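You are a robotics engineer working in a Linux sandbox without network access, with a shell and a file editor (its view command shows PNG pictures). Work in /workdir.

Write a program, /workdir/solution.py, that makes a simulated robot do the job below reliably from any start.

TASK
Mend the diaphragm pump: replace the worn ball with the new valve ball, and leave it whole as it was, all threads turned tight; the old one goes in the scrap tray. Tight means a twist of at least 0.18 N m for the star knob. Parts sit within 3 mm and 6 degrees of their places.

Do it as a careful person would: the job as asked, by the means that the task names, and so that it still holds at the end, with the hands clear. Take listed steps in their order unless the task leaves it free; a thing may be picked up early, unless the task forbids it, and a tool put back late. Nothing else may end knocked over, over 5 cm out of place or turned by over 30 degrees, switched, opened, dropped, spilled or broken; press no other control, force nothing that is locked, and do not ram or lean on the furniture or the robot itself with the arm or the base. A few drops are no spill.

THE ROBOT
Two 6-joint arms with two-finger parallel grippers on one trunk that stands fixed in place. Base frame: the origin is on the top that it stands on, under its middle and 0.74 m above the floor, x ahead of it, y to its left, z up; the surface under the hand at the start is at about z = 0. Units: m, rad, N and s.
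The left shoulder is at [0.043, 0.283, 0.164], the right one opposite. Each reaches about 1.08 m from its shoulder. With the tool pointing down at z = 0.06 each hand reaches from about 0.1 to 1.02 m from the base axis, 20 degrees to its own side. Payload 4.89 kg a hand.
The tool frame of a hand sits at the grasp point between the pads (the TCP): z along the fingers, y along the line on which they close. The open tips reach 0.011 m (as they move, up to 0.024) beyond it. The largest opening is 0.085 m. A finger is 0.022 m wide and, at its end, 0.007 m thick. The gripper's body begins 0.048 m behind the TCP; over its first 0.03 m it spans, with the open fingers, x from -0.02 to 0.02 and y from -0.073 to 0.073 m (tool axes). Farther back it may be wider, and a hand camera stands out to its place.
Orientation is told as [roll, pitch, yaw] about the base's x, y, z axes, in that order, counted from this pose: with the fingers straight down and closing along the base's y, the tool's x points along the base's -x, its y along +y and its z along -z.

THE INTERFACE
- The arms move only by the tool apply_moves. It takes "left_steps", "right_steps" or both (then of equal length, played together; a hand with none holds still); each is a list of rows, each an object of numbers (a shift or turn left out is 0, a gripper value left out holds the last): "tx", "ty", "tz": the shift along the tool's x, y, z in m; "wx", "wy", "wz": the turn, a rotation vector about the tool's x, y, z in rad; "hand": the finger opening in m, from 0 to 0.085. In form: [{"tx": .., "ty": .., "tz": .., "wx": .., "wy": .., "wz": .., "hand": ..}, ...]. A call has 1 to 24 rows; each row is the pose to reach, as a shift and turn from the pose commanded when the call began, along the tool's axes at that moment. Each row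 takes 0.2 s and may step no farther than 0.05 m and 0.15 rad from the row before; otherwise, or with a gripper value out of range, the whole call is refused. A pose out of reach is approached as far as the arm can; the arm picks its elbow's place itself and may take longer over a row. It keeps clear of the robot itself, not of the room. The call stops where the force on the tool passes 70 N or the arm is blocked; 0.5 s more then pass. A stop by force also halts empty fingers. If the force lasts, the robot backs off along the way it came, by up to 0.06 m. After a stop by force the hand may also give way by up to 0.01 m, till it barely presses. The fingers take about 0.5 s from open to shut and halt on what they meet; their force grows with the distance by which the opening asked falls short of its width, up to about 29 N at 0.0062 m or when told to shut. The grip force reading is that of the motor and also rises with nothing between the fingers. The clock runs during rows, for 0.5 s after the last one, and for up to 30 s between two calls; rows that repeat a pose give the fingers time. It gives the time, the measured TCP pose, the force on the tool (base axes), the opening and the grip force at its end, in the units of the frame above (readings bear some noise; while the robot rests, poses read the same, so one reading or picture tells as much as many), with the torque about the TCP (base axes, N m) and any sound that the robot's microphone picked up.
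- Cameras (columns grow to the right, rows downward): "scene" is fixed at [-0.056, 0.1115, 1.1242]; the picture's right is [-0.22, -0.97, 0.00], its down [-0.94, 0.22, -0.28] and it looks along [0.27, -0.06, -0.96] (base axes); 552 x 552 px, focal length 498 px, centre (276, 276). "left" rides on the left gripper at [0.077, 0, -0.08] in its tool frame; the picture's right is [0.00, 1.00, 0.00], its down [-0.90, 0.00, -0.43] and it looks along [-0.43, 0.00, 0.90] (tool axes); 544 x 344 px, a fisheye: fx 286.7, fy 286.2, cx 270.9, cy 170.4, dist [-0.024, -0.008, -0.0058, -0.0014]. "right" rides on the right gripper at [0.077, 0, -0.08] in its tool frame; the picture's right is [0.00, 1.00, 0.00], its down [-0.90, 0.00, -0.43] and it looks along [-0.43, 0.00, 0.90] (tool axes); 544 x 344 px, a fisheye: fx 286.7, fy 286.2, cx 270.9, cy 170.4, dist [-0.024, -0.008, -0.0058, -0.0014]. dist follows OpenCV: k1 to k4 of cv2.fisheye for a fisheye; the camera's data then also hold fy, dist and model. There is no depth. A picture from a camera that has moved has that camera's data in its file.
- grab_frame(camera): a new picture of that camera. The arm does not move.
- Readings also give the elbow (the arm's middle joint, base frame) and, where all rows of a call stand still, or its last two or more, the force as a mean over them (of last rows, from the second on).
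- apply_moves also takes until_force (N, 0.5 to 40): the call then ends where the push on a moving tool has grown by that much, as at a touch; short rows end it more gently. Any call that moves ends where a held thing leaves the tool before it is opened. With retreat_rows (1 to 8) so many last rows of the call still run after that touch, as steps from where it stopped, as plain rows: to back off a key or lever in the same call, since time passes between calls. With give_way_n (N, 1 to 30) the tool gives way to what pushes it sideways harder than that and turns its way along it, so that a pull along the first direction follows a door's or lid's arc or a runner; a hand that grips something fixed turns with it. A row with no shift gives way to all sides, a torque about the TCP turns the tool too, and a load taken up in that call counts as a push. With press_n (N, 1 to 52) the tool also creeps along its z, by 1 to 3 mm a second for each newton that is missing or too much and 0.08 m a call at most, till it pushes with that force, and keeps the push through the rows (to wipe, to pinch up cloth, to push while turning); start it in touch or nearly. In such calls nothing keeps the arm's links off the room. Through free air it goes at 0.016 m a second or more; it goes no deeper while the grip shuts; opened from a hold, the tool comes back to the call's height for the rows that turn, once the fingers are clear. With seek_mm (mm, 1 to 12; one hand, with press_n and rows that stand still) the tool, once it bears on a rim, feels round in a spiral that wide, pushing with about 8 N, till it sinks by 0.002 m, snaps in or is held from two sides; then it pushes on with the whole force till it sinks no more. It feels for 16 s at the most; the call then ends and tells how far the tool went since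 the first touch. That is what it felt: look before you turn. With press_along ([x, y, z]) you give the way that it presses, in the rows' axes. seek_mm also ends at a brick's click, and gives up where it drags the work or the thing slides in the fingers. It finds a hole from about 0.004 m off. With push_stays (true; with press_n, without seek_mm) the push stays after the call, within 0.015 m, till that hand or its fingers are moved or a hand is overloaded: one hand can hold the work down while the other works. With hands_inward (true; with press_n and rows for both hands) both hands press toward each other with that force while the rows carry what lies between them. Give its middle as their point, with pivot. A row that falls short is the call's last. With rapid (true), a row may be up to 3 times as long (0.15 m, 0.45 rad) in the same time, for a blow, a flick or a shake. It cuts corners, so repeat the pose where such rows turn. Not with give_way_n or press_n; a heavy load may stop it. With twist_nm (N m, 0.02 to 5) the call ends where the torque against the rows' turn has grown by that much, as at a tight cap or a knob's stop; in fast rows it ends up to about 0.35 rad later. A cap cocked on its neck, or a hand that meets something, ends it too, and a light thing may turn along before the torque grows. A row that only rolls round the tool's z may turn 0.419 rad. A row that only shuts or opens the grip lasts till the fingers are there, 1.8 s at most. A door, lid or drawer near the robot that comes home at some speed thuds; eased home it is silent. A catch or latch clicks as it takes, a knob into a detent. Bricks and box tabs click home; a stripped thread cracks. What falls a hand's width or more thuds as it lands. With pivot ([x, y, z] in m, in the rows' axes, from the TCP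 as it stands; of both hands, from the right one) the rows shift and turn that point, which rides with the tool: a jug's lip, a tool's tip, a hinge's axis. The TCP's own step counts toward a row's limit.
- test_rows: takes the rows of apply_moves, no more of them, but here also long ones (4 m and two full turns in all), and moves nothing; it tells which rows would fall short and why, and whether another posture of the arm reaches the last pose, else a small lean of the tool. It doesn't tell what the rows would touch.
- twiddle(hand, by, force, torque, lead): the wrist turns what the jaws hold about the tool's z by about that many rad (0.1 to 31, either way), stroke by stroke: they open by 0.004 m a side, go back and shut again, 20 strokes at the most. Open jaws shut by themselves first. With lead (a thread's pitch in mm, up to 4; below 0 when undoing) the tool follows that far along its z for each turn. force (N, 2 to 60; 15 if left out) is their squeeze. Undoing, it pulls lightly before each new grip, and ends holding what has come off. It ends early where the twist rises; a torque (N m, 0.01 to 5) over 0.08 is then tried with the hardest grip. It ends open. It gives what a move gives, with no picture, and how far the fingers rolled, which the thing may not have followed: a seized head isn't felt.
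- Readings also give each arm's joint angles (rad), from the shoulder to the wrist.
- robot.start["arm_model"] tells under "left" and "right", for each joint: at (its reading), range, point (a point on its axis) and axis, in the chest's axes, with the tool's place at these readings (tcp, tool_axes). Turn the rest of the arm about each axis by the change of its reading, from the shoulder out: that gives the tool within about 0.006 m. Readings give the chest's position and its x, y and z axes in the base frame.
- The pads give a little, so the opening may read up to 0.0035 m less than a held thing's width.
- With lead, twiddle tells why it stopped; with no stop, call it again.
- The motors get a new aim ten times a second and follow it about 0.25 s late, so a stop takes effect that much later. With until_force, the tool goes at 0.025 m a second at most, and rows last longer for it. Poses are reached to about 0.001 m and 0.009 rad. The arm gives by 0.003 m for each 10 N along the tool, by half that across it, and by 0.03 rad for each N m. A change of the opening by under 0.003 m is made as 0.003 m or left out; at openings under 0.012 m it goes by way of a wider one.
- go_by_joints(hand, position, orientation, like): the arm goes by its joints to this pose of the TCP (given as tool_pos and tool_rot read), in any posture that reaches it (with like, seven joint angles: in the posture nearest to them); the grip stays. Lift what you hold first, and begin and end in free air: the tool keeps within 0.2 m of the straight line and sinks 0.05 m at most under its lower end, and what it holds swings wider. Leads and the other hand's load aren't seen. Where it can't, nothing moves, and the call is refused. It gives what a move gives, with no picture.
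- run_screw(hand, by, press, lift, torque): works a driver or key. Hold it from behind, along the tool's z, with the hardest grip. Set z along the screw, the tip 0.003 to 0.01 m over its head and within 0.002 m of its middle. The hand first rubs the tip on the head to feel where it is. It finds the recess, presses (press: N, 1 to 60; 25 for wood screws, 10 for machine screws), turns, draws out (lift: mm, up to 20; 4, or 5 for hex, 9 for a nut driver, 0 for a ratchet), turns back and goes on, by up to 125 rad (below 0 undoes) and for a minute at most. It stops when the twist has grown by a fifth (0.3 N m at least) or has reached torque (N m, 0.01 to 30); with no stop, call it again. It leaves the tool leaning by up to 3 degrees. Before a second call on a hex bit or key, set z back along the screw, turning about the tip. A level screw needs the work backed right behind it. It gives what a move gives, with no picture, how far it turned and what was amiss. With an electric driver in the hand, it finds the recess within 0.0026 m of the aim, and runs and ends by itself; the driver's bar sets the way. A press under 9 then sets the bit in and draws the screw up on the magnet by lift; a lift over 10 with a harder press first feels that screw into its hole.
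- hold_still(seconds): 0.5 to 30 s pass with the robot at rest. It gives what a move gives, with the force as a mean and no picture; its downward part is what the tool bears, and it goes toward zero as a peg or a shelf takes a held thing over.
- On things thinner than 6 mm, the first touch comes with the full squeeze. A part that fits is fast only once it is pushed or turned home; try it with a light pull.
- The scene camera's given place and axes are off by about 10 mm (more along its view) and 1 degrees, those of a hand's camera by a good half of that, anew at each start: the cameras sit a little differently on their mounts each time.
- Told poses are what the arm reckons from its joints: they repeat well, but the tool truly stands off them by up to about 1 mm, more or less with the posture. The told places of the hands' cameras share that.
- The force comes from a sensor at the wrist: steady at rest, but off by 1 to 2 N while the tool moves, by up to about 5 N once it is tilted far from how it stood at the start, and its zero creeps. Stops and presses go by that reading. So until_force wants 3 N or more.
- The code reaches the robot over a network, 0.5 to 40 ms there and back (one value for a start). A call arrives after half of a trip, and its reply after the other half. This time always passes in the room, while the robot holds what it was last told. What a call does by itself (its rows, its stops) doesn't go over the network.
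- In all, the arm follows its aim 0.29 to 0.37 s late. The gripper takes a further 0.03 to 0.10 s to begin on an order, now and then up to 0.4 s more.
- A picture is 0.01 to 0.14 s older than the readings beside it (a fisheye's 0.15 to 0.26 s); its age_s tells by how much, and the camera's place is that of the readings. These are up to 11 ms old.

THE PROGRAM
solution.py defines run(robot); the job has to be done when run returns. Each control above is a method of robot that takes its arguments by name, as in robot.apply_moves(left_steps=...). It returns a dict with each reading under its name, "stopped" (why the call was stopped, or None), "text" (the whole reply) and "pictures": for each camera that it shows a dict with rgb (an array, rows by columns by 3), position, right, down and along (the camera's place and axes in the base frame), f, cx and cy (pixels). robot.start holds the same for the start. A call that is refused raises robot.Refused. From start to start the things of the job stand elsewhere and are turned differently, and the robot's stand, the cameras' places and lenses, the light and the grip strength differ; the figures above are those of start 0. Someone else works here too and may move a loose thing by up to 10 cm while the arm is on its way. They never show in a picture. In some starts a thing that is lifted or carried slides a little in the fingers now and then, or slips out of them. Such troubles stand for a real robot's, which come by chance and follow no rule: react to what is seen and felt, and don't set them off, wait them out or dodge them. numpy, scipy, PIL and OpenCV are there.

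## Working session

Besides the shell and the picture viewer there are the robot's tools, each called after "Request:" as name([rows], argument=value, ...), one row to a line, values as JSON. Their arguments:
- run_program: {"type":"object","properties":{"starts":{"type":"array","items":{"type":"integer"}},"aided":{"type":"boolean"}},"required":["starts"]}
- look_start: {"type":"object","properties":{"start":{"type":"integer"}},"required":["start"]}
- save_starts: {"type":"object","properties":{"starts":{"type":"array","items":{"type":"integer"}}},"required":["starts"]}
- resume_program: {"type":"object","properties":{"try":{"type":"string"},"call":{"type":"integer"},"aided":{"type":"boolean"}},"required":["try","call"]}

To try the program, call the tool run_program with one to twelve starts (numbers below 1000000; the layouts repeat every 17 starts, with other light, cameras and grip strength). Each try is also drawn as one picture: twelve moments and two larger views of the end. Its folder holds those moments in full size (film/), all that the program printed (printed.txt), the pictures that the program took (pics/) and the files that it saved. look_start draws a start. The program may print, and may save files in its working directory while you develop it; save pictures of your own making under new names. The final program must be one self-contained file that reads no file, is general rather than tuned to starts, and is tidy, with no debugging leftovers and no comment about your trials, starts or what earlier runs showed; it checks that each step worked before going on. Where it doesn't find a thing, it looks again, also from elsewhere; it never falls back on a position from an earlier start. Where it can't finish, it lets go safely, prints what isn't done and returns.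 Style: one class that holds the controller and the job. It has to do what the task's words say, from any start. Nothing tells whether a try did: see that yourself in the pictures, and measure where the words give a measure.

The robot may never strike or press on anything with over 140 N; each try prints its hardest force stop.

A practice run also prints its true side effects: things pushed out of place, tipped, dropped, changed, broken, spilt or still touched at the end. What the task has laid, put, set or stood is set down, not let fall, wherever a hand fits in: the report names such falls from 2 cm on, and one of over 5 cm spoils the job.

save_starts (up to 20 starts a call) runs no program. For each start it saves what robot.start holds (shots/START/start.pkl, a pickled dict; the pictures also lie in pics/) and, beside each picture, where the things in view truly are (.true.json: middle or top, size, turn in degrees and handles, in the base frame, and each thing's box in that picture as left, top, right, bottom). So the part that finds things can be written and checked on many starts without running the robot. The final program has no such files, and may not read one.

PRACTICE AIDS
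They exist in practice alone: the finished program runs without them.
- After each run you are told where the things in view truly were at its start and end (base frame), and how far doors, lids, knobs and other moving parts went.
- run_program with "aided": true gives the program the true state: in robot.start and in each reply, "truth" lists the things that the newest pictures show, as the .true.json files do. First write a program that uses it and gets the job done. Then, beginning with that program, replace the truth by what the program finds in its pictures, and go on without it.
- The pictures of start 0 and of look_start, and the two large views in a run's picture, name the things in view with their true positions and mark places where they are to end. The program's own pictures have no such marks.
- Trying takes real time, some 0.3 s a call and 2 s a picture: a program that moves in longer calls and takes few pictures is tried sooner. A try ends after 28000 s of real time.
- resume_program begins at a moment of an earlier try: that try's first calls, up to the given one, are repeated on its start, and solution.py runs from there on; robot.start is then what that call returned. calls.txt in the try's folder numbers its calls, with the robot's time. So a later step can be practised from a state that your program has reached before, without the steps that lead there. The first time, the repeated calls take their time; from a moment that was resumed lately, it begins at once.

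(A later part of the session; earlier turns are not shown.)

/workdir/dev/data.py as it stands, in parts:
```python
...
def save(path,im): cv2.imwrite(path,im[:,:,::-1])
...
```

```bash
cd /workdir && cp dev/final_v9.py solution.py && md5sum solution.py && python3 - <<'E'
import difflib
def load(p):
    L=[l.split() for l in open(p)]
    out=[];t0=0
    for n,t,_,c in [l[:4] for l in L]:
        out.append((int(n),float(t),c,round(float(t)-t0,1)));t0=float(t)
    return [o for o in out if o[2]!='test_rows']
a=load('runs/051_start293/calls.txt');b=load('runs/051_start299/calls.txt')
def show(x):
    s=''
    for n,t,c,d in x:
        if c=='hold_still':continue
        s+= ('\n%d@%.0f LOOK '%(n,t) if c=='grab_frame' else ('TW' if c=='twiddle' else '')+'%.1f '%d)
    print(s)
show(a);print('=====');show(b)
E
```

```text
cff997e8ea92b2e5b424b0e117f68d2b  solution.py
2.6 3.2 
6@7 LOOK 3.4 
10@11 LOOK 3.4 
14@16 LOOK 4.6 2.0 2.8 
21@26 LOOK 3.4 
25@31 LOOK 3.4 
29@35 LOOK 2.8 
33@44 LOOK 4.1 
37@50 LOOK 4.2 
41@55 LOOK 4.6 1.1 4.2 
48@67 LOOK 4.1 
52@72 LOOK 4.2 
56@78 LOOK 13.0 2.8 
61@96 LOOK 1.5 1.1 3.0 1.6 3.4 1.3 0.7 1.5 3.4 0.7 0.8 0.8 1.6 3.4 1.5 0.8 1.0 3.4 0.7 1.0 3.4 1.0 0.8 1.5 3.3 0.8 1.6 3.4 1.3 0.8 1.0 3.4 0.7 1.6 3.4 1.5 0.8 1.0 3.3 0.8 1.6 3.4 1.3 0.7 1.5 3.4 0.7 1.6 3.4 1.8 1.0 4.6 0.8 4.0 1.0 1.5 
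129@199 LOOK 4.6 1.0 4.2 
136@212 LOOK 2.0 1.2 0.8 0.8 3.0 0.9 3.2 1.3 0.8 1.0 3.1 0.8 0.8 1.6 3.2 1.1 0.8 1.0 3.1 0.8 0.8 0.8 1.6 3.2 1.1 0.8 1.4 3.2 0.9 1.5 3.2 1.1 0.8 1.0 3.2 0.8 0.8 0.8 0.9 3.2 1.3 0.8 1.4 3.2 0.8 0.8 0.8 1.6 3.1 1.5 0.7 1.5 3.1 0.8 1.6 3.2 1.2 0.8 1.0 3.1 0.8 1.0 3.2 1.8 1.0 4.7 1.4 0.8 4.2 1.0 1.6 
218@330 LOOK 4.6 2.6 1.0 4.4 
226@344 LOOK 1.3 0.7 0.8 3.4 0.8 1.2 1.8 4.0 1.2 4.4 1.0 1.6 
241@368 LOOK 4.6 
245@374 LOOK 4.2 
249@379 LOOK 4.2 
253@385 LOOK 4.1 1.0 4.6 0.8 
261@398 LOOK 1.2 3.0 1.0 1.0 4.6 2.2 
270@413 LOOK 1.2 0.8 4.3 1.0 1.8 
277@423 LOOK 4.6 2.4 
282@432 LOOK 1.3 3.0 1.0 0.9 4.6 0.8 0.8 4.2 0.9 1.6 
295@453 LOOK 4.6 1.8 4.2 
302@465 LOOK 4.2 
306@470 LOOK 4.1 
310@476 LOOK 4.6 
314@482 LOOK 1.3 0.8 0.8 3.4 0.8 1.3 1.2 4.6 4.0 
327@501 LOOK 4.1 
331@507 LOOK 4.2 
335@512 LOOK 1.4 
339@521 LOOK 4.2 
343@526 LOOK 4.2 
347@532 LOOK 1.4 
351@541 LOOK 4.2 
355@547 LOOK 4.2 
359@552 LOOK 1.4 2.8 
364@557 LOOK 1.2 3.4 0.8 1.2 2.0 4.2 0.8 5.4 4.2 1.0 1.6 
378@584 LOOK 1.2 0.8 4.8 1.4 1.2 2.6 
388@598 LOOK 1.3 3.0 1.5 1.0 4.6 1.0 1.0 0.8 0.8 0.8 2.9 3.6 1.3 0.8 1.4 3.2 0.8 0.8 0.8 1.6 3.2 1.0 3.1 0.8 0.8 0.8 1.6 3.2 1.4 3.2 0.8 0.8 0.9 3.2 1.4 3.2 0.8 1.6 3.2 1.4 3.2 0.8 0.7 1.6 3.2 1.4 3.2 0.8 1.6 2.8 0.9 2.8 0.8 0.8 0.8 TW14.5 1.6 
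512@711 LOOK 3.8 1.0 4.6 0.7 
520@723 LOOK 1.3 0.8 0.8 3.0 1.6 1.0 4.6 1.6 2.6 0.8 2.7 4.0 1.6 0.7 1.0 3.4 0.8 1.6 3.4 1.4 3.4 0.8 1.0 3.4 1.0 3.4 0.7 1.6 3.4 1.0 3.4 0.8 1.6 3.3 1.0 3.4 0.8 1.6 3.4 1.0 3.4 0.8 TW15.0 1.6 
630@824 LOOK 2.2 
634@828 LOOK 4.2 
638@833 LOOK 4.2 
642@838 LOOK 2.4 0.8 3.7 
=====
2.2 3.4 
6@7 LOOK 3.4 
10@11 LOOK 3.5 
14@16 LOOK 4.7 2.0 2.8 
21@27 LOOK 3.5 
25@31 LOOK 3.4 
29@36 LOOK 2.8 
33@43 LOOK 4.2 
37@49 LOOK 4.2 
41@54 LOOK 4.7 1.0 4.3 
48@66 LOOK 4.2 
52@72 LOOK 4.2 
56@77 LOOK 12.6 2.9 
61@94 LOOK 1.4 1.3 3.0 1.7 3.4 1.4 0.9 1.0 3.5 0.8 0.8 1.7 3.7 1.2 1.0 1.5 3.4 0.9 1.7 3.4 1.2 0.9 1.0 3.5 0.8 1.7 3.4 1.3 0.8 1.5 3.5 0.8 1.7 3.4 1.3 0.9 1.4 3.5 0.8 0.9 0.8 1.7 3.4 1.1 0.8 1.5 3.4 0.9 0.8 1.7 3.4 1.9 1.0 4.6 2.7 0.8 4.5 1.0 1.9 
132@207 LOOK 4.1 1.0 4.2 
139@219 LOOK 2.0 1.3 3.0 1.7 3.3 1.2 0.8 1.1 3.3 0.9 1.6 3.3 1.1 0.8 1.1 3.2 0.9 1.7 3.2 1.2 0.9 1.0 3.2 0.9 1.7 3.2 1.4 0.8 1.1 3.2 0.9 1.7 3.2 1.3 0.9 1.0 3.2 0.9 1.3 3.2 1.2 0.9 1.0 3.3 0.8 2.1 3.2 1.2 0.9 1.0 3.3 0.8 1.7 3.2 1.9 1.0 4.6 2.3 0.8 4.4 1.1 1.8 
212@336 LOOK 4.7 3.8 1.1 4.4 
220@352 LOOK 1.2 0.9 3.4 0.9 1.0 1.9 4.7 1.4 1.3 4.3 1.1 1.6 
235@377 LOOK 4.7 
239@383 LOOK 4.3 
243@388 LOOK 4.3 
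247@394 LOOK 4.2 1.1 4.6 0.9 
255@408 LOOK 1.3 3.0 1.1 1.0 4.6 2.1 
264@422 LOOK 1.4 0.8 4.3 1.1 1.6 
271@432 LOOK 1.6 
275@436 LOOK 1.3 3.0 1.2 1.1 4.2 0.8 4.5 1.0 1.7 
287@456 LOOK 4.6 0.9 4.2 
294@468 LOOK 4.3 
298@473 LOOK 4.2 
302@478 LOOK 4.6 
306@484 LOOK 1.3 3.5 0.8 1.3 1.8 4.7 1.4 0.9 5.4 4.2 1.1 1.6 
321@514 LOOK 1.3 0.8 4.9 1.4 1.1 3.0 
331@528 LOOK 1.3 3.1 1.7 1.0 4.7 1.6 2.2 0.9 2.9 3.5 1.5 0.8 1.1 3.3 0.9 1.0 3.2 1.5 3.2 0.9 1.6 3.3 1.0 3.4 0.9 1.0 3.3 1.4 3.3 0.8 1.7 3.2 1.5 3.2 0.9 1.6 3.3 1.0 3.2 0.9 0.8 1.7 2.8 1.5 2.8 0.9 TW16.1 1.6 
446@640 LOOK 3.8 1.1 3.8 
453@651 LOOK 1.4 0.8 3.1 1.7 1.0 4.6 2.3 2.7 0.8 3.0 3.9 1.3 0.9 1.0 3.5 0.8 1.7 3.4 1.1 3.5 0.8 0.9 1.0 3.6 1.0 3.4 0.9 1.7 3.4 1.1 3.6 0.8 1.1 3.4 1.5 3.4 0.9 1.7 3.4 1.0 3.5 0.8 0.9 TW16.1 1.7 
564@757 LOOK 2.0 
568@761 LOOK 4.2 
572@766 LOOK 4.3 
576@772 LOOK 3.2 0.9 3.8 
```

```bash
cd /workdir && python3 - <<'E'
from PIL import Image, ImageDraw
import glob,os
fs=sorted(glob.glob('runs/051_start293/pics/*.png'))
fs=[f for f in fs if 340<=int(os.path.basename(f)[:3])<=433]
print(len(fs))
W,H=408,258
im=Image.new('RGB',(W*4,H*4))
for i,f in enumerate(fs[:16]):
    p=Image.open(f).resize((W,H));ImageDraw.Draw(p).text((4,4),os.path.basename(f),fill=(255,255,0))
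    im.paste(p,(i%4*W,i//4*H))
im.save('dev/m293.png')
E
```

```text
16
```

View /workdir/dev/m293.png

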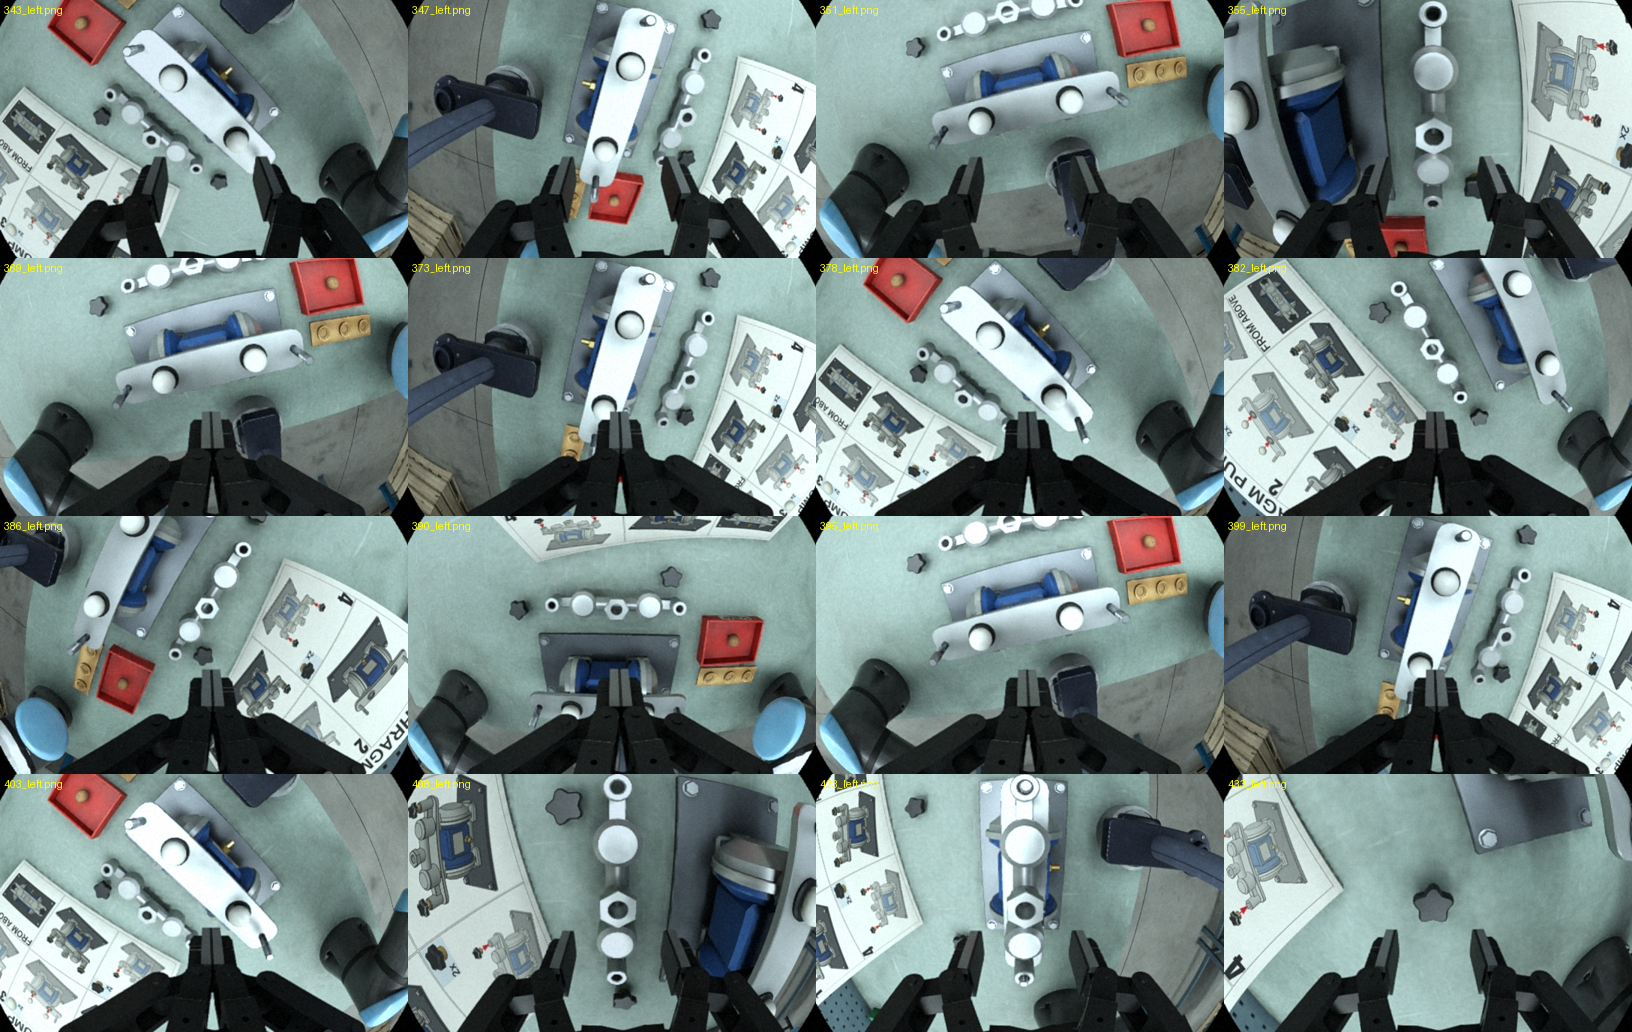

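```bash
cd /workdir && cat > solution.py <<'E'
def run(robot):
    print(robot.start['stopped'])
    print(robot.start['text'][:900])
E
```

```text
(no output)
```

Request:
resume_program(try="051_start293", call=320, aided=true)

```text
start 293: the program ran to its end; ended at 490 s after 0 calls; force stops 0; side effects: dp manifold is still touched; picture: runs/053_start293/film.png
truly, at the start (base frame, m): valve ball middle [0.051, -0.067, 0.013], turned -44.0 degrees; outlet manifold middle [0.165, 0.05, 0.149], turned -90.0 degrees; star knob middle [0.165, 0.147, 0.167], turned -90.0 degrees; star knob middle [0.165, -0.049, 0.167], turned -90.0 degrees; scrap tray top [0.227, -0.18, 0.004], turned 93.0 degrees; leaflet middle [0.487, -0.021, 0.133], turned -79.0 degrees
truly, at the end (base frame, m): valve ball middle [0.165, 0.1, 0.133], turned -90.0 degrees; valve ball middle [0.165, 0.0, 0.133], turned -64.0 degrees; outlet manifold middle [0.279, 0.044, 0.027], turned -90.0 degrees; star knob middle [0.279, 0.203, 0.011], turned -36.0 degrees; star knob middle [0.333, -0.044, 0.011], turned 0.0 degrees; worn ball middle [0.228, -0.183, 0.017], turned -87.0 degrees; scrap tray top [0.227, -0.18, 0.004], turned 93.0 degrees; leaflet middle [0.487, -0.021, 0.133], turned -79.0 degrees; scrap tray middle [0.227, -0.18, 0.014], turned 93.0 degrees; ball rest middle [0.14, -0.205, 0.006], turned -90.0 degrees
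None
clock: 490.1
left_tool_pos: [0.2793, 0.0447, 0.0559]
left_tool_rot: [0.002, 0.005, -1.564]
left_force: [-1.3, 0.8, -0.1]
left_mean force: [-0.78, 0.3, -0.21]
left_ft_torque: [-0.09, -0.13, -0.04]
left_gripper_width: 0.0294
left_gripper_force: 41.0
left_joint angles: [0.731, 0.115, 0.0, 2.281, 2.393, 1.574, -0.833]
left_elbow: [0.091, 0.3819, 0.586]
right_tool_pos: [0.4195, -0.4196, 0.4205]
right_tool_rot: [-0.002, -0.005, 0.002]
right_force: [0.2, 1.7, 0.1]
right_mean force: [0.22, 1.48, 0.04]
right_ft_torque: [-0.22, 0.02, -0.02]
right_gripper_width: 0.0387
right_gripper_force: 0.0
right_joint angles: [-0.38, -0.353, 0.0, 1.669, 1.321, 1.571, -0.382]
right_elbow: [-0.0741, -0.3588, 0.5629]
left joints allow a turn about the tool's z of: [2.094, -3.84]
chest position: [0.0, -0.0002, 0.164]
chest axes: [[1.0, 0.0, 0.0], [0.0, 1.0, 0.0], [0.0, 0.0, 1.0]]
```

Request:
resume_program(try="051_start293", call=321, aided=true)

```text
start 293: the program ran to its end; ended at 492 s after 0 calls; force stops 0; side effects: dp manifold is still touched; picture: runs/054_start293/film.png
truly, at the start (base frame, m): valve ball middle [0.051, -0.067, 0.013], turned -44.0 degrees; outlet manifold middle [0.165, 0.05, 0.149], turned -90.0 degrees; star knob middle [0.165, 0.147, 0.167], turned -90.0 degrees; star knob middle [0.165, -0.049, 0.167], turned -90.0 degrees; scrap tray top [0.227, -0.18, 0.004], turned 93.0 degrees; leaflet middle [0.487, -0.021, 0.133], turned -79.0 degrees
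truly, at the end (base frame, m): valve ball middle [0.165, 0.1, 0.133], turned -90.0 degrees; valve ball middle [0.165, 0.0, 0.133], turned -64.0 degrees; outlet manifold middle [0.279, 0.043, 0.087], turned -90.0 degrees; star knob middle [0.279, 0.203, 0.011], turned -36.0 degrees; star knob middle [0.333, -0.044, 0.011], turned 0.0 degrees; worn ball middle [0.228, -0.183, 0.017], turned -87.0 degrees; scrap tray top [0.227, -0.18, 0.004], turned 93.0 degrees; leaflet middle [0.487, -0.021, 0.133], turned -79.0 degrees; scrap tray middle [0.227, -0.18, 0.014], turned 93.0 degrees; ball rest middle [0.14, -0.205, 0.006], turned -90.0 degrees
None
clock: 491.9
left_tool_pos: [0.2787, 0.0443, 0.1163]
left_tool_rot: [0.0, 0.005, -1.564]
left_force: [-0.6, -0.3, -3.5]
left_ft_torque: [0.05, -0.07, 0.0]
left_gripper_width: 0.0294
left_gripper_force: 40.2
left_joint angles: [0.733, -0.007, 0.0, 2.204, 2.196, 1.574, -0.831]
left_elbow: [0.053, 0.417, 0.5891]
right_tool_pos: [0.4195, -0.4198, 0.4205]
right_tool_rot: [-0.002, -0.005, 0.002]
right_force: [0.2, 1.4, 0.1]
right_ft_torque: [-0.19, 0.01, -0.02]
right_gripper_width: 0.0387
right_gripper_force: 0.0
right_joint angles: [-0.38, -0.353, 0.0, 1.669, 1.321, 1.571, -0.382]
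right_elbow: [-0.074, -0.3589, 0.5629]
left joints allow a turn about the tool's z of: [2.094, -3.84]
chest position: [0.0, -0.0002, 0.164]
chest axes: [[1.0, 0.0, 0.0], [0.0, 1.0, 0.0], [0.0, 0.0, 1.0]]
```

```bash
cd /workdir && cp dev/final_v9.py solution.py && md5sum solution.py runs/051_start293/solution.py
```

```text
cff997e8ea92b2e5b424b0e117f68d2b  solution.py
cff997e8ea92b2e5b424b0e117f68d2b  runs/051_start293/solution.py
```

Request:
run_program(starts=[300,301,302,303,304,305,306,307,308,309,310,311], aided=false)

```text
start 300: the program ran to its end; ended at 904 s after 616 calls; force stops 0; side effects: none; picture: runs/055_start300/film.png
truly, at the start (base frame, m): valve ball middle [0.228, 0.176, 0.013], turned 155.0 degrees; outlet manifold middle [0.135, -0.05, 0.149], turned 90.0 degrees; star knob middle [0.135, -0.147, 0.167], turned 90.0 degrees; star knob middle [0.135, 0.049, 0.167], turned 90.0 degrees; scrap tray top [0.04, 0.21, 0.004], turned 90.0 degrees
truly, at the end (base frame, m): outlet manifold middle [0.135, -0.05, 0.149], turned 90.0 degrees; star knob middle [0.135, -0.149, 0.167], turned -111.0 degrees; star knob middle [0.136, 0.048, 0.167], turned -2.0 degrees; worn ball middle [0.039, 0.211, 0.017], turned 30.0 degrees; scrap tray top [0.04, 0.21, 0.004], turned 90.0 degrees
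The pump is mended.

start 301: the program ran to its end; ended at 836 s after 598 calls; force stops 0; side effects: none; picture: runs/055_start301/film.png
truly, at the start (base frame, m): valve ball middle [0.251, 0.079, 0.013], turned 27.0 degrees; outlet manifold middle [0.165, 0.05, 0.149], turned -90.0 degrees; star knob middle [0.165, 0.147, 0.167], turned -90.0 degrees; star knob middle [0.165, -0.049, 0.167], turned -90.0 degrees; scrap tray top [0.26, -0.21, 0.004], turned -90.0 degrees; leaflet middle [0.424, 0.146, 0.133], turned -78.0 degrees
truly, at the end (base frame, m): outlet manifold middle [0.165, 0.05, 0.149], turned -90.0 degrees; star knob middle [0.166, 0.148, 0.167], turned 44.0 degrees; star knob middle [0.164, -0.048, 0.167], turned -179.0 degrees; worn ball middle [0.26, -0.212, 0.017], turned -91.0 degrees; scrap tray top [0.26, -0.21, 0.004], turned -90.0 degrees; leaflet middle [0.424, 0.146, 0.133], turned -78.0 degrees
The pump is mended.

start 302: the program ran to its end; ended at 895 s after 653 calls; force stops 0; side effects: none; picture: runs/055_start302/film.png
truly, at the start (base frame, m): valve ball middle [0.068, -0.143, 0.013], turned -35.0 degrees; outlet manifold middle [0.165, 0.05, 0.149], turned -90.0 degrees; star knob middle [0.165, 0.147, 0.167], turned -90.0 degrees; star knob middle [0.165, -0.049, 0.167], turned -90.0 degrees; scrap tray top [0.26, -0.21, 0.004], turned -90.0 degrees; leaflet middle [0.461, 0.079, 0.133], turned -89.0 degrees; scrap tray middle [0.26, -0.21, 0.014], turned -90.0 degrees; valve seats carton middle [0.63, -0.48, 0.025], turned -93.0 degrees
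truly, at the end (base frame, m): outlet manifold middle [0.165, 0.05, 0.149], turned -90.0 degrees; star knob middle [0.164, 0.148, 0.167], turned 166.0 degrees; star knob middle [0.165, -0.047, 0.167], turned 88.0 degrees; worn ball middle [0.265, -0.212, 0.017], turned -89.0 degrees; scrap tray top [0.26, -0.21, 0.004], turned -90.0 degrees
The pump is mended.

start 303: the program ran to its end; ended at 873 s after 627 calls; force stops 0; side effects: none; picture: runs/055_start303/film.png
truly, at the start (base frame, m): valve ball middle [0.288, -0.052, 0.013], turned -60.0 degrees; outlet manifold middle [0.135, -0.05, 0.149], turned 90.0 degrees; star knob middle [0.135, -0.147, 0.167], turned 90.0 degrees; star knob middle [0.135, 0.049, 0.167], turned 90.0 degrees; scrap tray top [0.04, 0.21, 0.004], turned 90.0 degrees
truly, at the end (base frame, m): outlet manifold middle [0.135, -0.05, 0.149], turned 90.0 degrees; star knob middle [0.134, -0.148, 0.167], turned -178.0 degrees; star knob middle [0.136, 0.048, 0.167], turned -3.0 degrees; worn ball middle [0.041, 0.207, 0.017], turned 45.0 degrees; scrap tray top [0.04, 0.21, 0.004], turned 90.0 degrees
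The pump is mended.

start 304: the program ran to its end; ended at 889 s after 627 calls; force stops 0; side effects: none; picture: runs/055_start304/film.png
truly, at the start (base frame, m): valve ball middle [0.257, -0.148, 0.013], turned -97.0 degrees; outlet manifold middle [0.135, -0.05, 0.149], turned 90.0 degrees; star knob middle [0.135, -0.147, 0.167], turned 90.0 degrees; star knob middle [0.135, 0.049, 0.167], turned 90.0 degrees; scrap tray top [0.04, 0.21, 0.004], turned 90.0 degrees
truly, at the end (base frame, m): outlet manifold middle [0.135, -0.05, 0.149], turned 90.0 degrees; star knob middle [0.135, -0.149, 0.167], turned -109.0 degrees; star knob middle [0.136, 0.048, 0.167], turned -24.0 degrees; worn ball middle [0.039, 0.213, 0.017], turned 29.0 degrees; scrap tray top [0.04, 0.21, 0.004], turned 90.0 degrees
The pump is mended.

start 305: the program ran to its end; ended at 1005 s after 708 calls; force stops 0; side effects: none; picture: runs/055_start305/film.png
truly, at the start (base frame, m): valve ball middle [0.279, 0.015, 0.013], turned -169.0 degrees; outlet manifold middle [0.165, 0.05, 0.149], turned -90.0 degrees; star knob middle [0.165, 0.147, 0.167], turned -90.0 degrees; star knob middle [0.165, -0.049, 0.167], turned -90.0 degrees; scrap tray top [0.26, -0.21, 0.004], turned -90.0 degrees; leaflet middle [0.454, -0.016, 0.133], turned -99.0 degrees; scrap tray middle [0.26, -0.21, 0.014], turned -90.0 degrees
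truly, at the end (base frame, m): outlet manifold middle [0.165, 0.05, 0.149], turned -90.0 degrees; star knob middle [0.166, 0.148, 0.167], turned 9.0 degrees; star knob middle [0.164, -0.049, 0.167], turned -141.0 degrees; worn ball middle [0.264, -0.209, 0.017], turned -89.0 degrees; scrap tray top [0.26, -0.21, 0.004], turned -90.0 degrees
the first knob slipped out
the first knob slipped out
the first knob slipped out
The pump is mended.

start 306: the program ran to its end; ended at 800 s after 594 calls; force stops 0; side effects: none; picture: runs/055_start306/film.png
truly, at the start (base frame, m): valve ball middle [0.023, -0.101, 0.013], turned 16.0 degrees; outlet manifold middle [0.165, 0.05, 0.149], turned -90.0 degrees; star knob middle [0.165, 0.147, 0.167], turned -90.0 degrees; star knob middle [0.165, -0.049, 0.167], turned -90.0 degrees; scrap tray top [0.26, -0.21, 0.004], turned -90.0 degrees; leaflet middle [0.478, -0.053, 0.133], turned -97.0 degrees
truly, at the end (base frame, m): outlet manifold middle [0.165, 0.05, 0.149], turned -90.0 degrees; star knob middle [0.165, 0.147, 0.167], turned -108.0 degrees; star knob middle [0.164, -0.048, 0.167], turned 175.0 degrees; worn ball middle [0.259, -0.208, 0.017], turned -91.0 degrees; scrap tray top [0.26, -0.21, 0.004], turned -90.0 degrees
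The pump is mended.

start 307: the program ran to its end; ended at 823 s after 595 calls; force stops 0; side effects: none; picture: runs/055_start307/film.png
truly, at the start (base frame, m): valve ball middle [0.255, 0.09, 0.013], turned -129.0 degrees; outlet manifold middle [0.165, 0.05, 0.149], turned -90.0 degrees; star knob middle [0.165, 0.147, 0.167], turned -90.0 degrees; star knob middle [0.165, -0.049, 0.167], turned -90.0 degrees; scrap tray top [0.26, -0.21, 0.004], turned -90.0 degrees; leaflet middle [0.402, 0.121, 0.133], turned -92.0 degrees
truly, at the end (base frame, m): outlet manifold middle [0.165, 0.05, 0.149], turned -90.0 degrees; star knob middle [0.165, 0.149, 0.167], turned 113.0 degrees; star knob middle [0.164, -0.048, 0.167], turned 177.0 degrees; worn ball middle [0.264, -0.213, 0.017], turned -90.0 degrees; scrap tray top [0.26, -0.21, 0.004], turned -90.0 degrees
The pump is mended.

start 308: the program ran to its end; ended at 912 s after 675 calls; force stops 0; side effects: none; picture: runs/055_start308/film.png
truly, at the start (base frame, m): valve ball middle [0.071, -0.13, 0.013], turned -61.0 degrees; outlet manifold middle [0.165, 0.05, 0.149], turned -90.0 degrees; star knob middle [0.165, 0.147, 0.167], turned -90.0 degrees; star knob middle [0.165, -0.049, 0.167], turned -90.0 degrees; scrap tray top [0.26, -0.21, 0.004], turned -90.0 degrees; leaflet middle [0.517, 0.139, 0.133], turned -83.0 degrees
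truly, at the end (base frame, m): outlet manifold middle [0.165, 0.05, 0.149], turned -90.0 degrees; star knob middle [0.165, 0.147, 0.167], turned -92.0 degrees; star knob middle [0.166, -0.048, 0.167], turned 18.0 degrees; worn ball middle [0.26, -0.212, 0.017], turned -90.0 degrees; scrap tray top [0.26, -0.21, 0.004], turned -90.0 degrees; leaflet middle [0.517, 0.139, 0.133], turned -83.0 degrees
the manifold slipped out
The pump is mended.

start 309: the program ran to its end; ended at 894 s after 633 calls; force stops 0; side effects: none; picture: runs/055_start309/film.png
truly, at the start (base frame, m): valve ball middle [0.277, -0.048, 0.013], turned 137.0 degrees; outlet manifold middle [0.135, -0.05, 0.149], turned 90.0 degrees; star knob middle [0.135, -0.147, 0.167], turned 90.0 degrees; star knob middle [0.135, 0.049, 0.167], turned 90.0 degrees; scrap tray top [0.04, 0.21, 0.004], turned 90.0 degrees
truly, at the end (base frame, m): outlet manifold middle [0.135, -0.05, 0.149], turned 90.0 degrees; star knob middle [0.134, -0.148, 0.167], turned -179.0 degrees; star knob middle [0.136, 0.048, 0.167], turned -3.0 degrees; worn ball middle [0.04, 0.212, 0.017], turned 135.0 degrees; scrap tray top [0.04, 0.21, 0.004], turned 90.0 degrees
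The pump is mended.

start 310: the program ran to its end; ended at 808 s after 592 calls; force stops 0; side effects: none; picture: runs/055_start310/film.png
truly, at the start (base frame, m): valve ball middle [0.051, -0.067, 0.013], turned -44.0 degrees; outlet manifold middle [0.165, 0.05, 0.149], turned -90.0 degrees; star knob middle [0.165, 0.147, 0.167], turned -90.0 degrees; star knob middle [0.165, -0.049, 0.167], turned -90.0 degrees; scrap tray top [0.227, -0.18, 0.004], turned 93.0 degrees; leaflet middle [0.487, -0.021, 0.133], turned -79.0 degrees; diaphragms carton middle [0.63, 0.58, 0.025], turned -85.0 degrees
truly, at the end (base frame, m): outlet manifold middle [0.165, 0.05, 0.149], turned -90.0 degrees; star knob middle [0.165, 0.147, 0.167], turned -76.0 degrees; star knob middle [0.164, -0.048, 0.167], turned 175.0 degrees; worn ball middle [0.226, -0.177, 0.017], turned -87.0 degrees; scrap tray top [0.227, -0.18, 0.004], turned 93.0 degrees
The pump is mended.

start 311: the program ran to its end; ended at 818 s after 623 calls; force stops 0; side effects: none; picture: runs/055_start311/film.png
truly, at the start (base frame, m): valve ball middle [0.04, 0.095, 0.013], turned -82.0 degrees; outlet manifold middle [0.165, 0.05, 0.149], turned -90.0 degrees; star knob middle [0.165, 0.147, 0.167], turned -90.0 degrees; star knob middle [0.165, -0.049, 0.167], turned -90.0 degrees; scrap tray top [0.26, -0.21, 0.004], turned -90.0 degrees; leaflet middle [0.523, 0.042, 0.133], turned -79.0 degrees
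truly, at the end (base frame, m): outlet manifold middle [0.165, 0.05, 0.149], turned -90.0 degrees; star knob middle [0.165, 0.149, 0.167], turned 110.0 degrees; star knob middle [0.164, -0.048, 0.167], turned -177.0 degrees; worn ball middle [0.26, -0.211, 0.017], turned -90.0 degrees; scrap tray top [0.26, -0.21, 0.004], turned -90.0 degrees
the manifold slipped out
The pump is mended.
```

```bash
cd /workdir && python3 - <<'E'
from PIL import Image, ImageDraw
im=Image.new('RGB',(1600,1200))
for i,s in enumerate(range(300,312)):
    p=Image.open(f'runs/055_start{s}/film.png').convert('RGB').crop((120,600,520,1000))
    ImageDraw.Draw(p).text((4,4),str(s),fill=(255,0,0))
    im.paste(p,(i%4*400,i//4*400))
im.save('dev/ends055.png')
E
md5sum solution.py runs/055_start311/solution.py; grep -c -E "open\(|pickle|truth" solution.py
```

```text
cff997e8ea92b2e5b424b0e117f68d2b  solution.py
cff997e8ea92b2e5b424b0e117f68d2b  runs/055_start311/solution.py
0
```

View /workdir/dev/ends055.png

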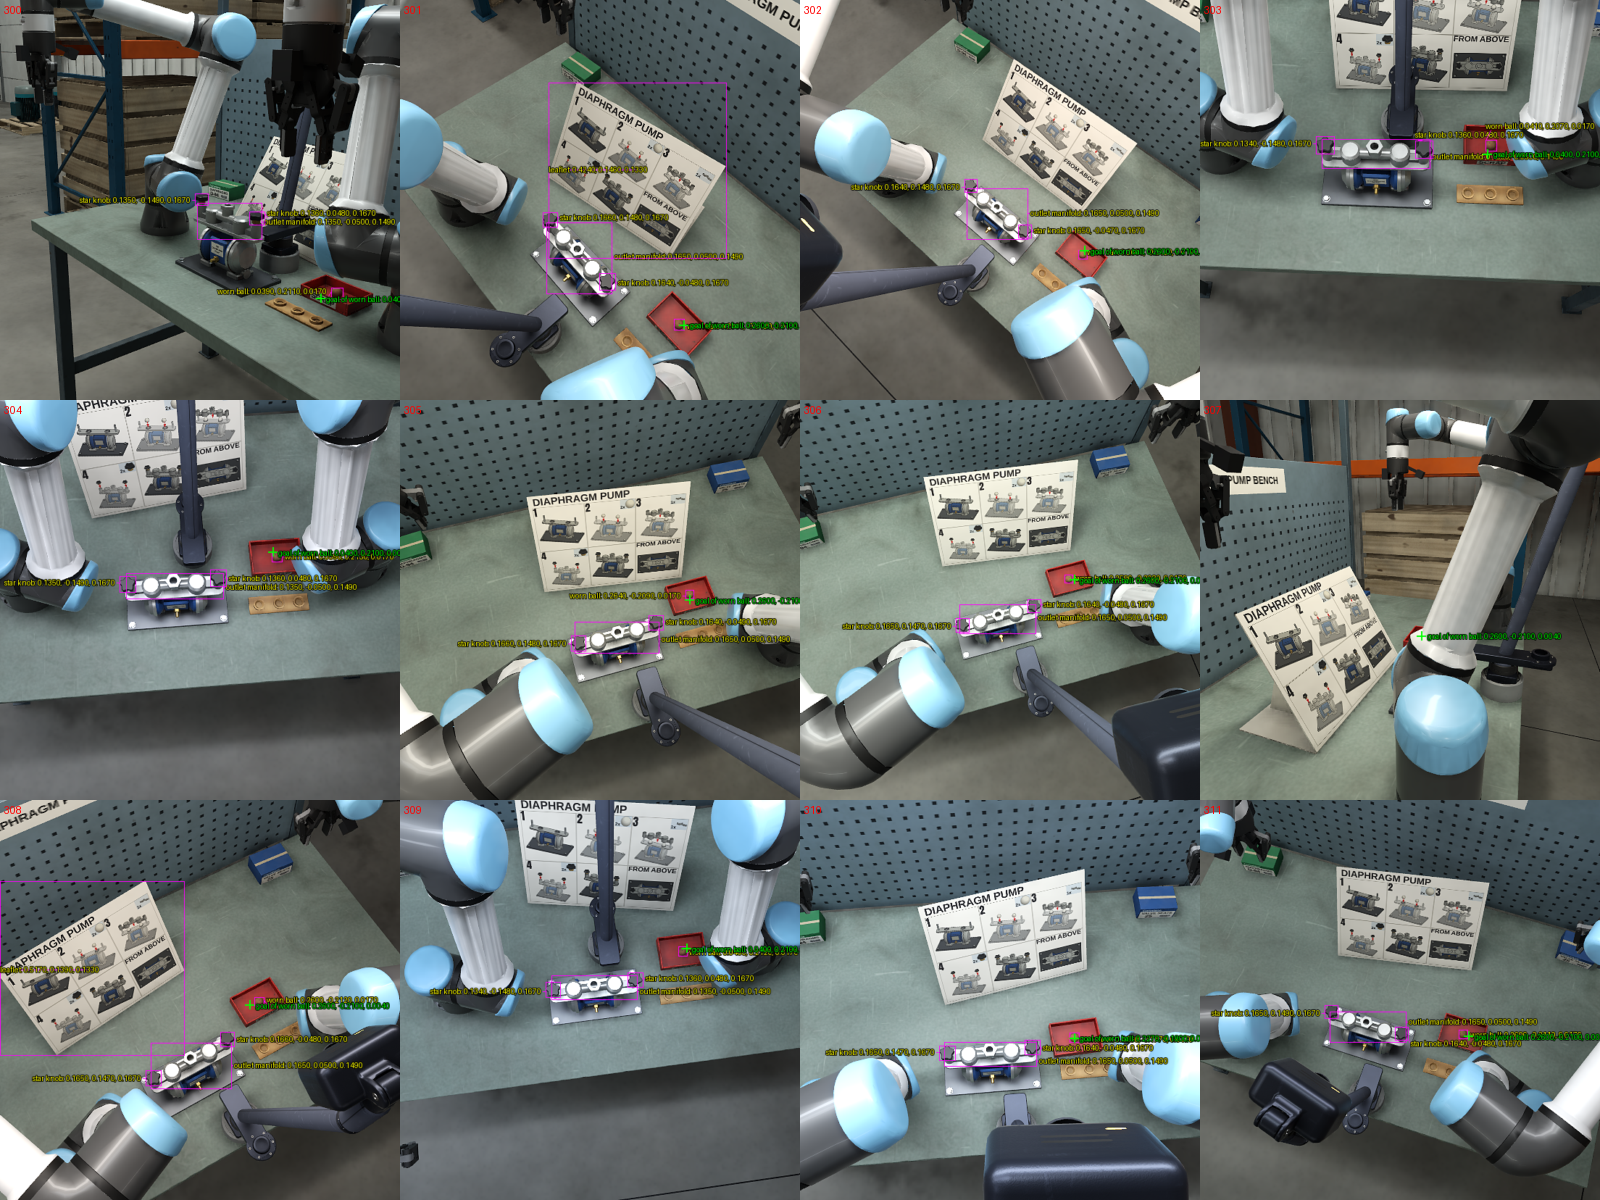

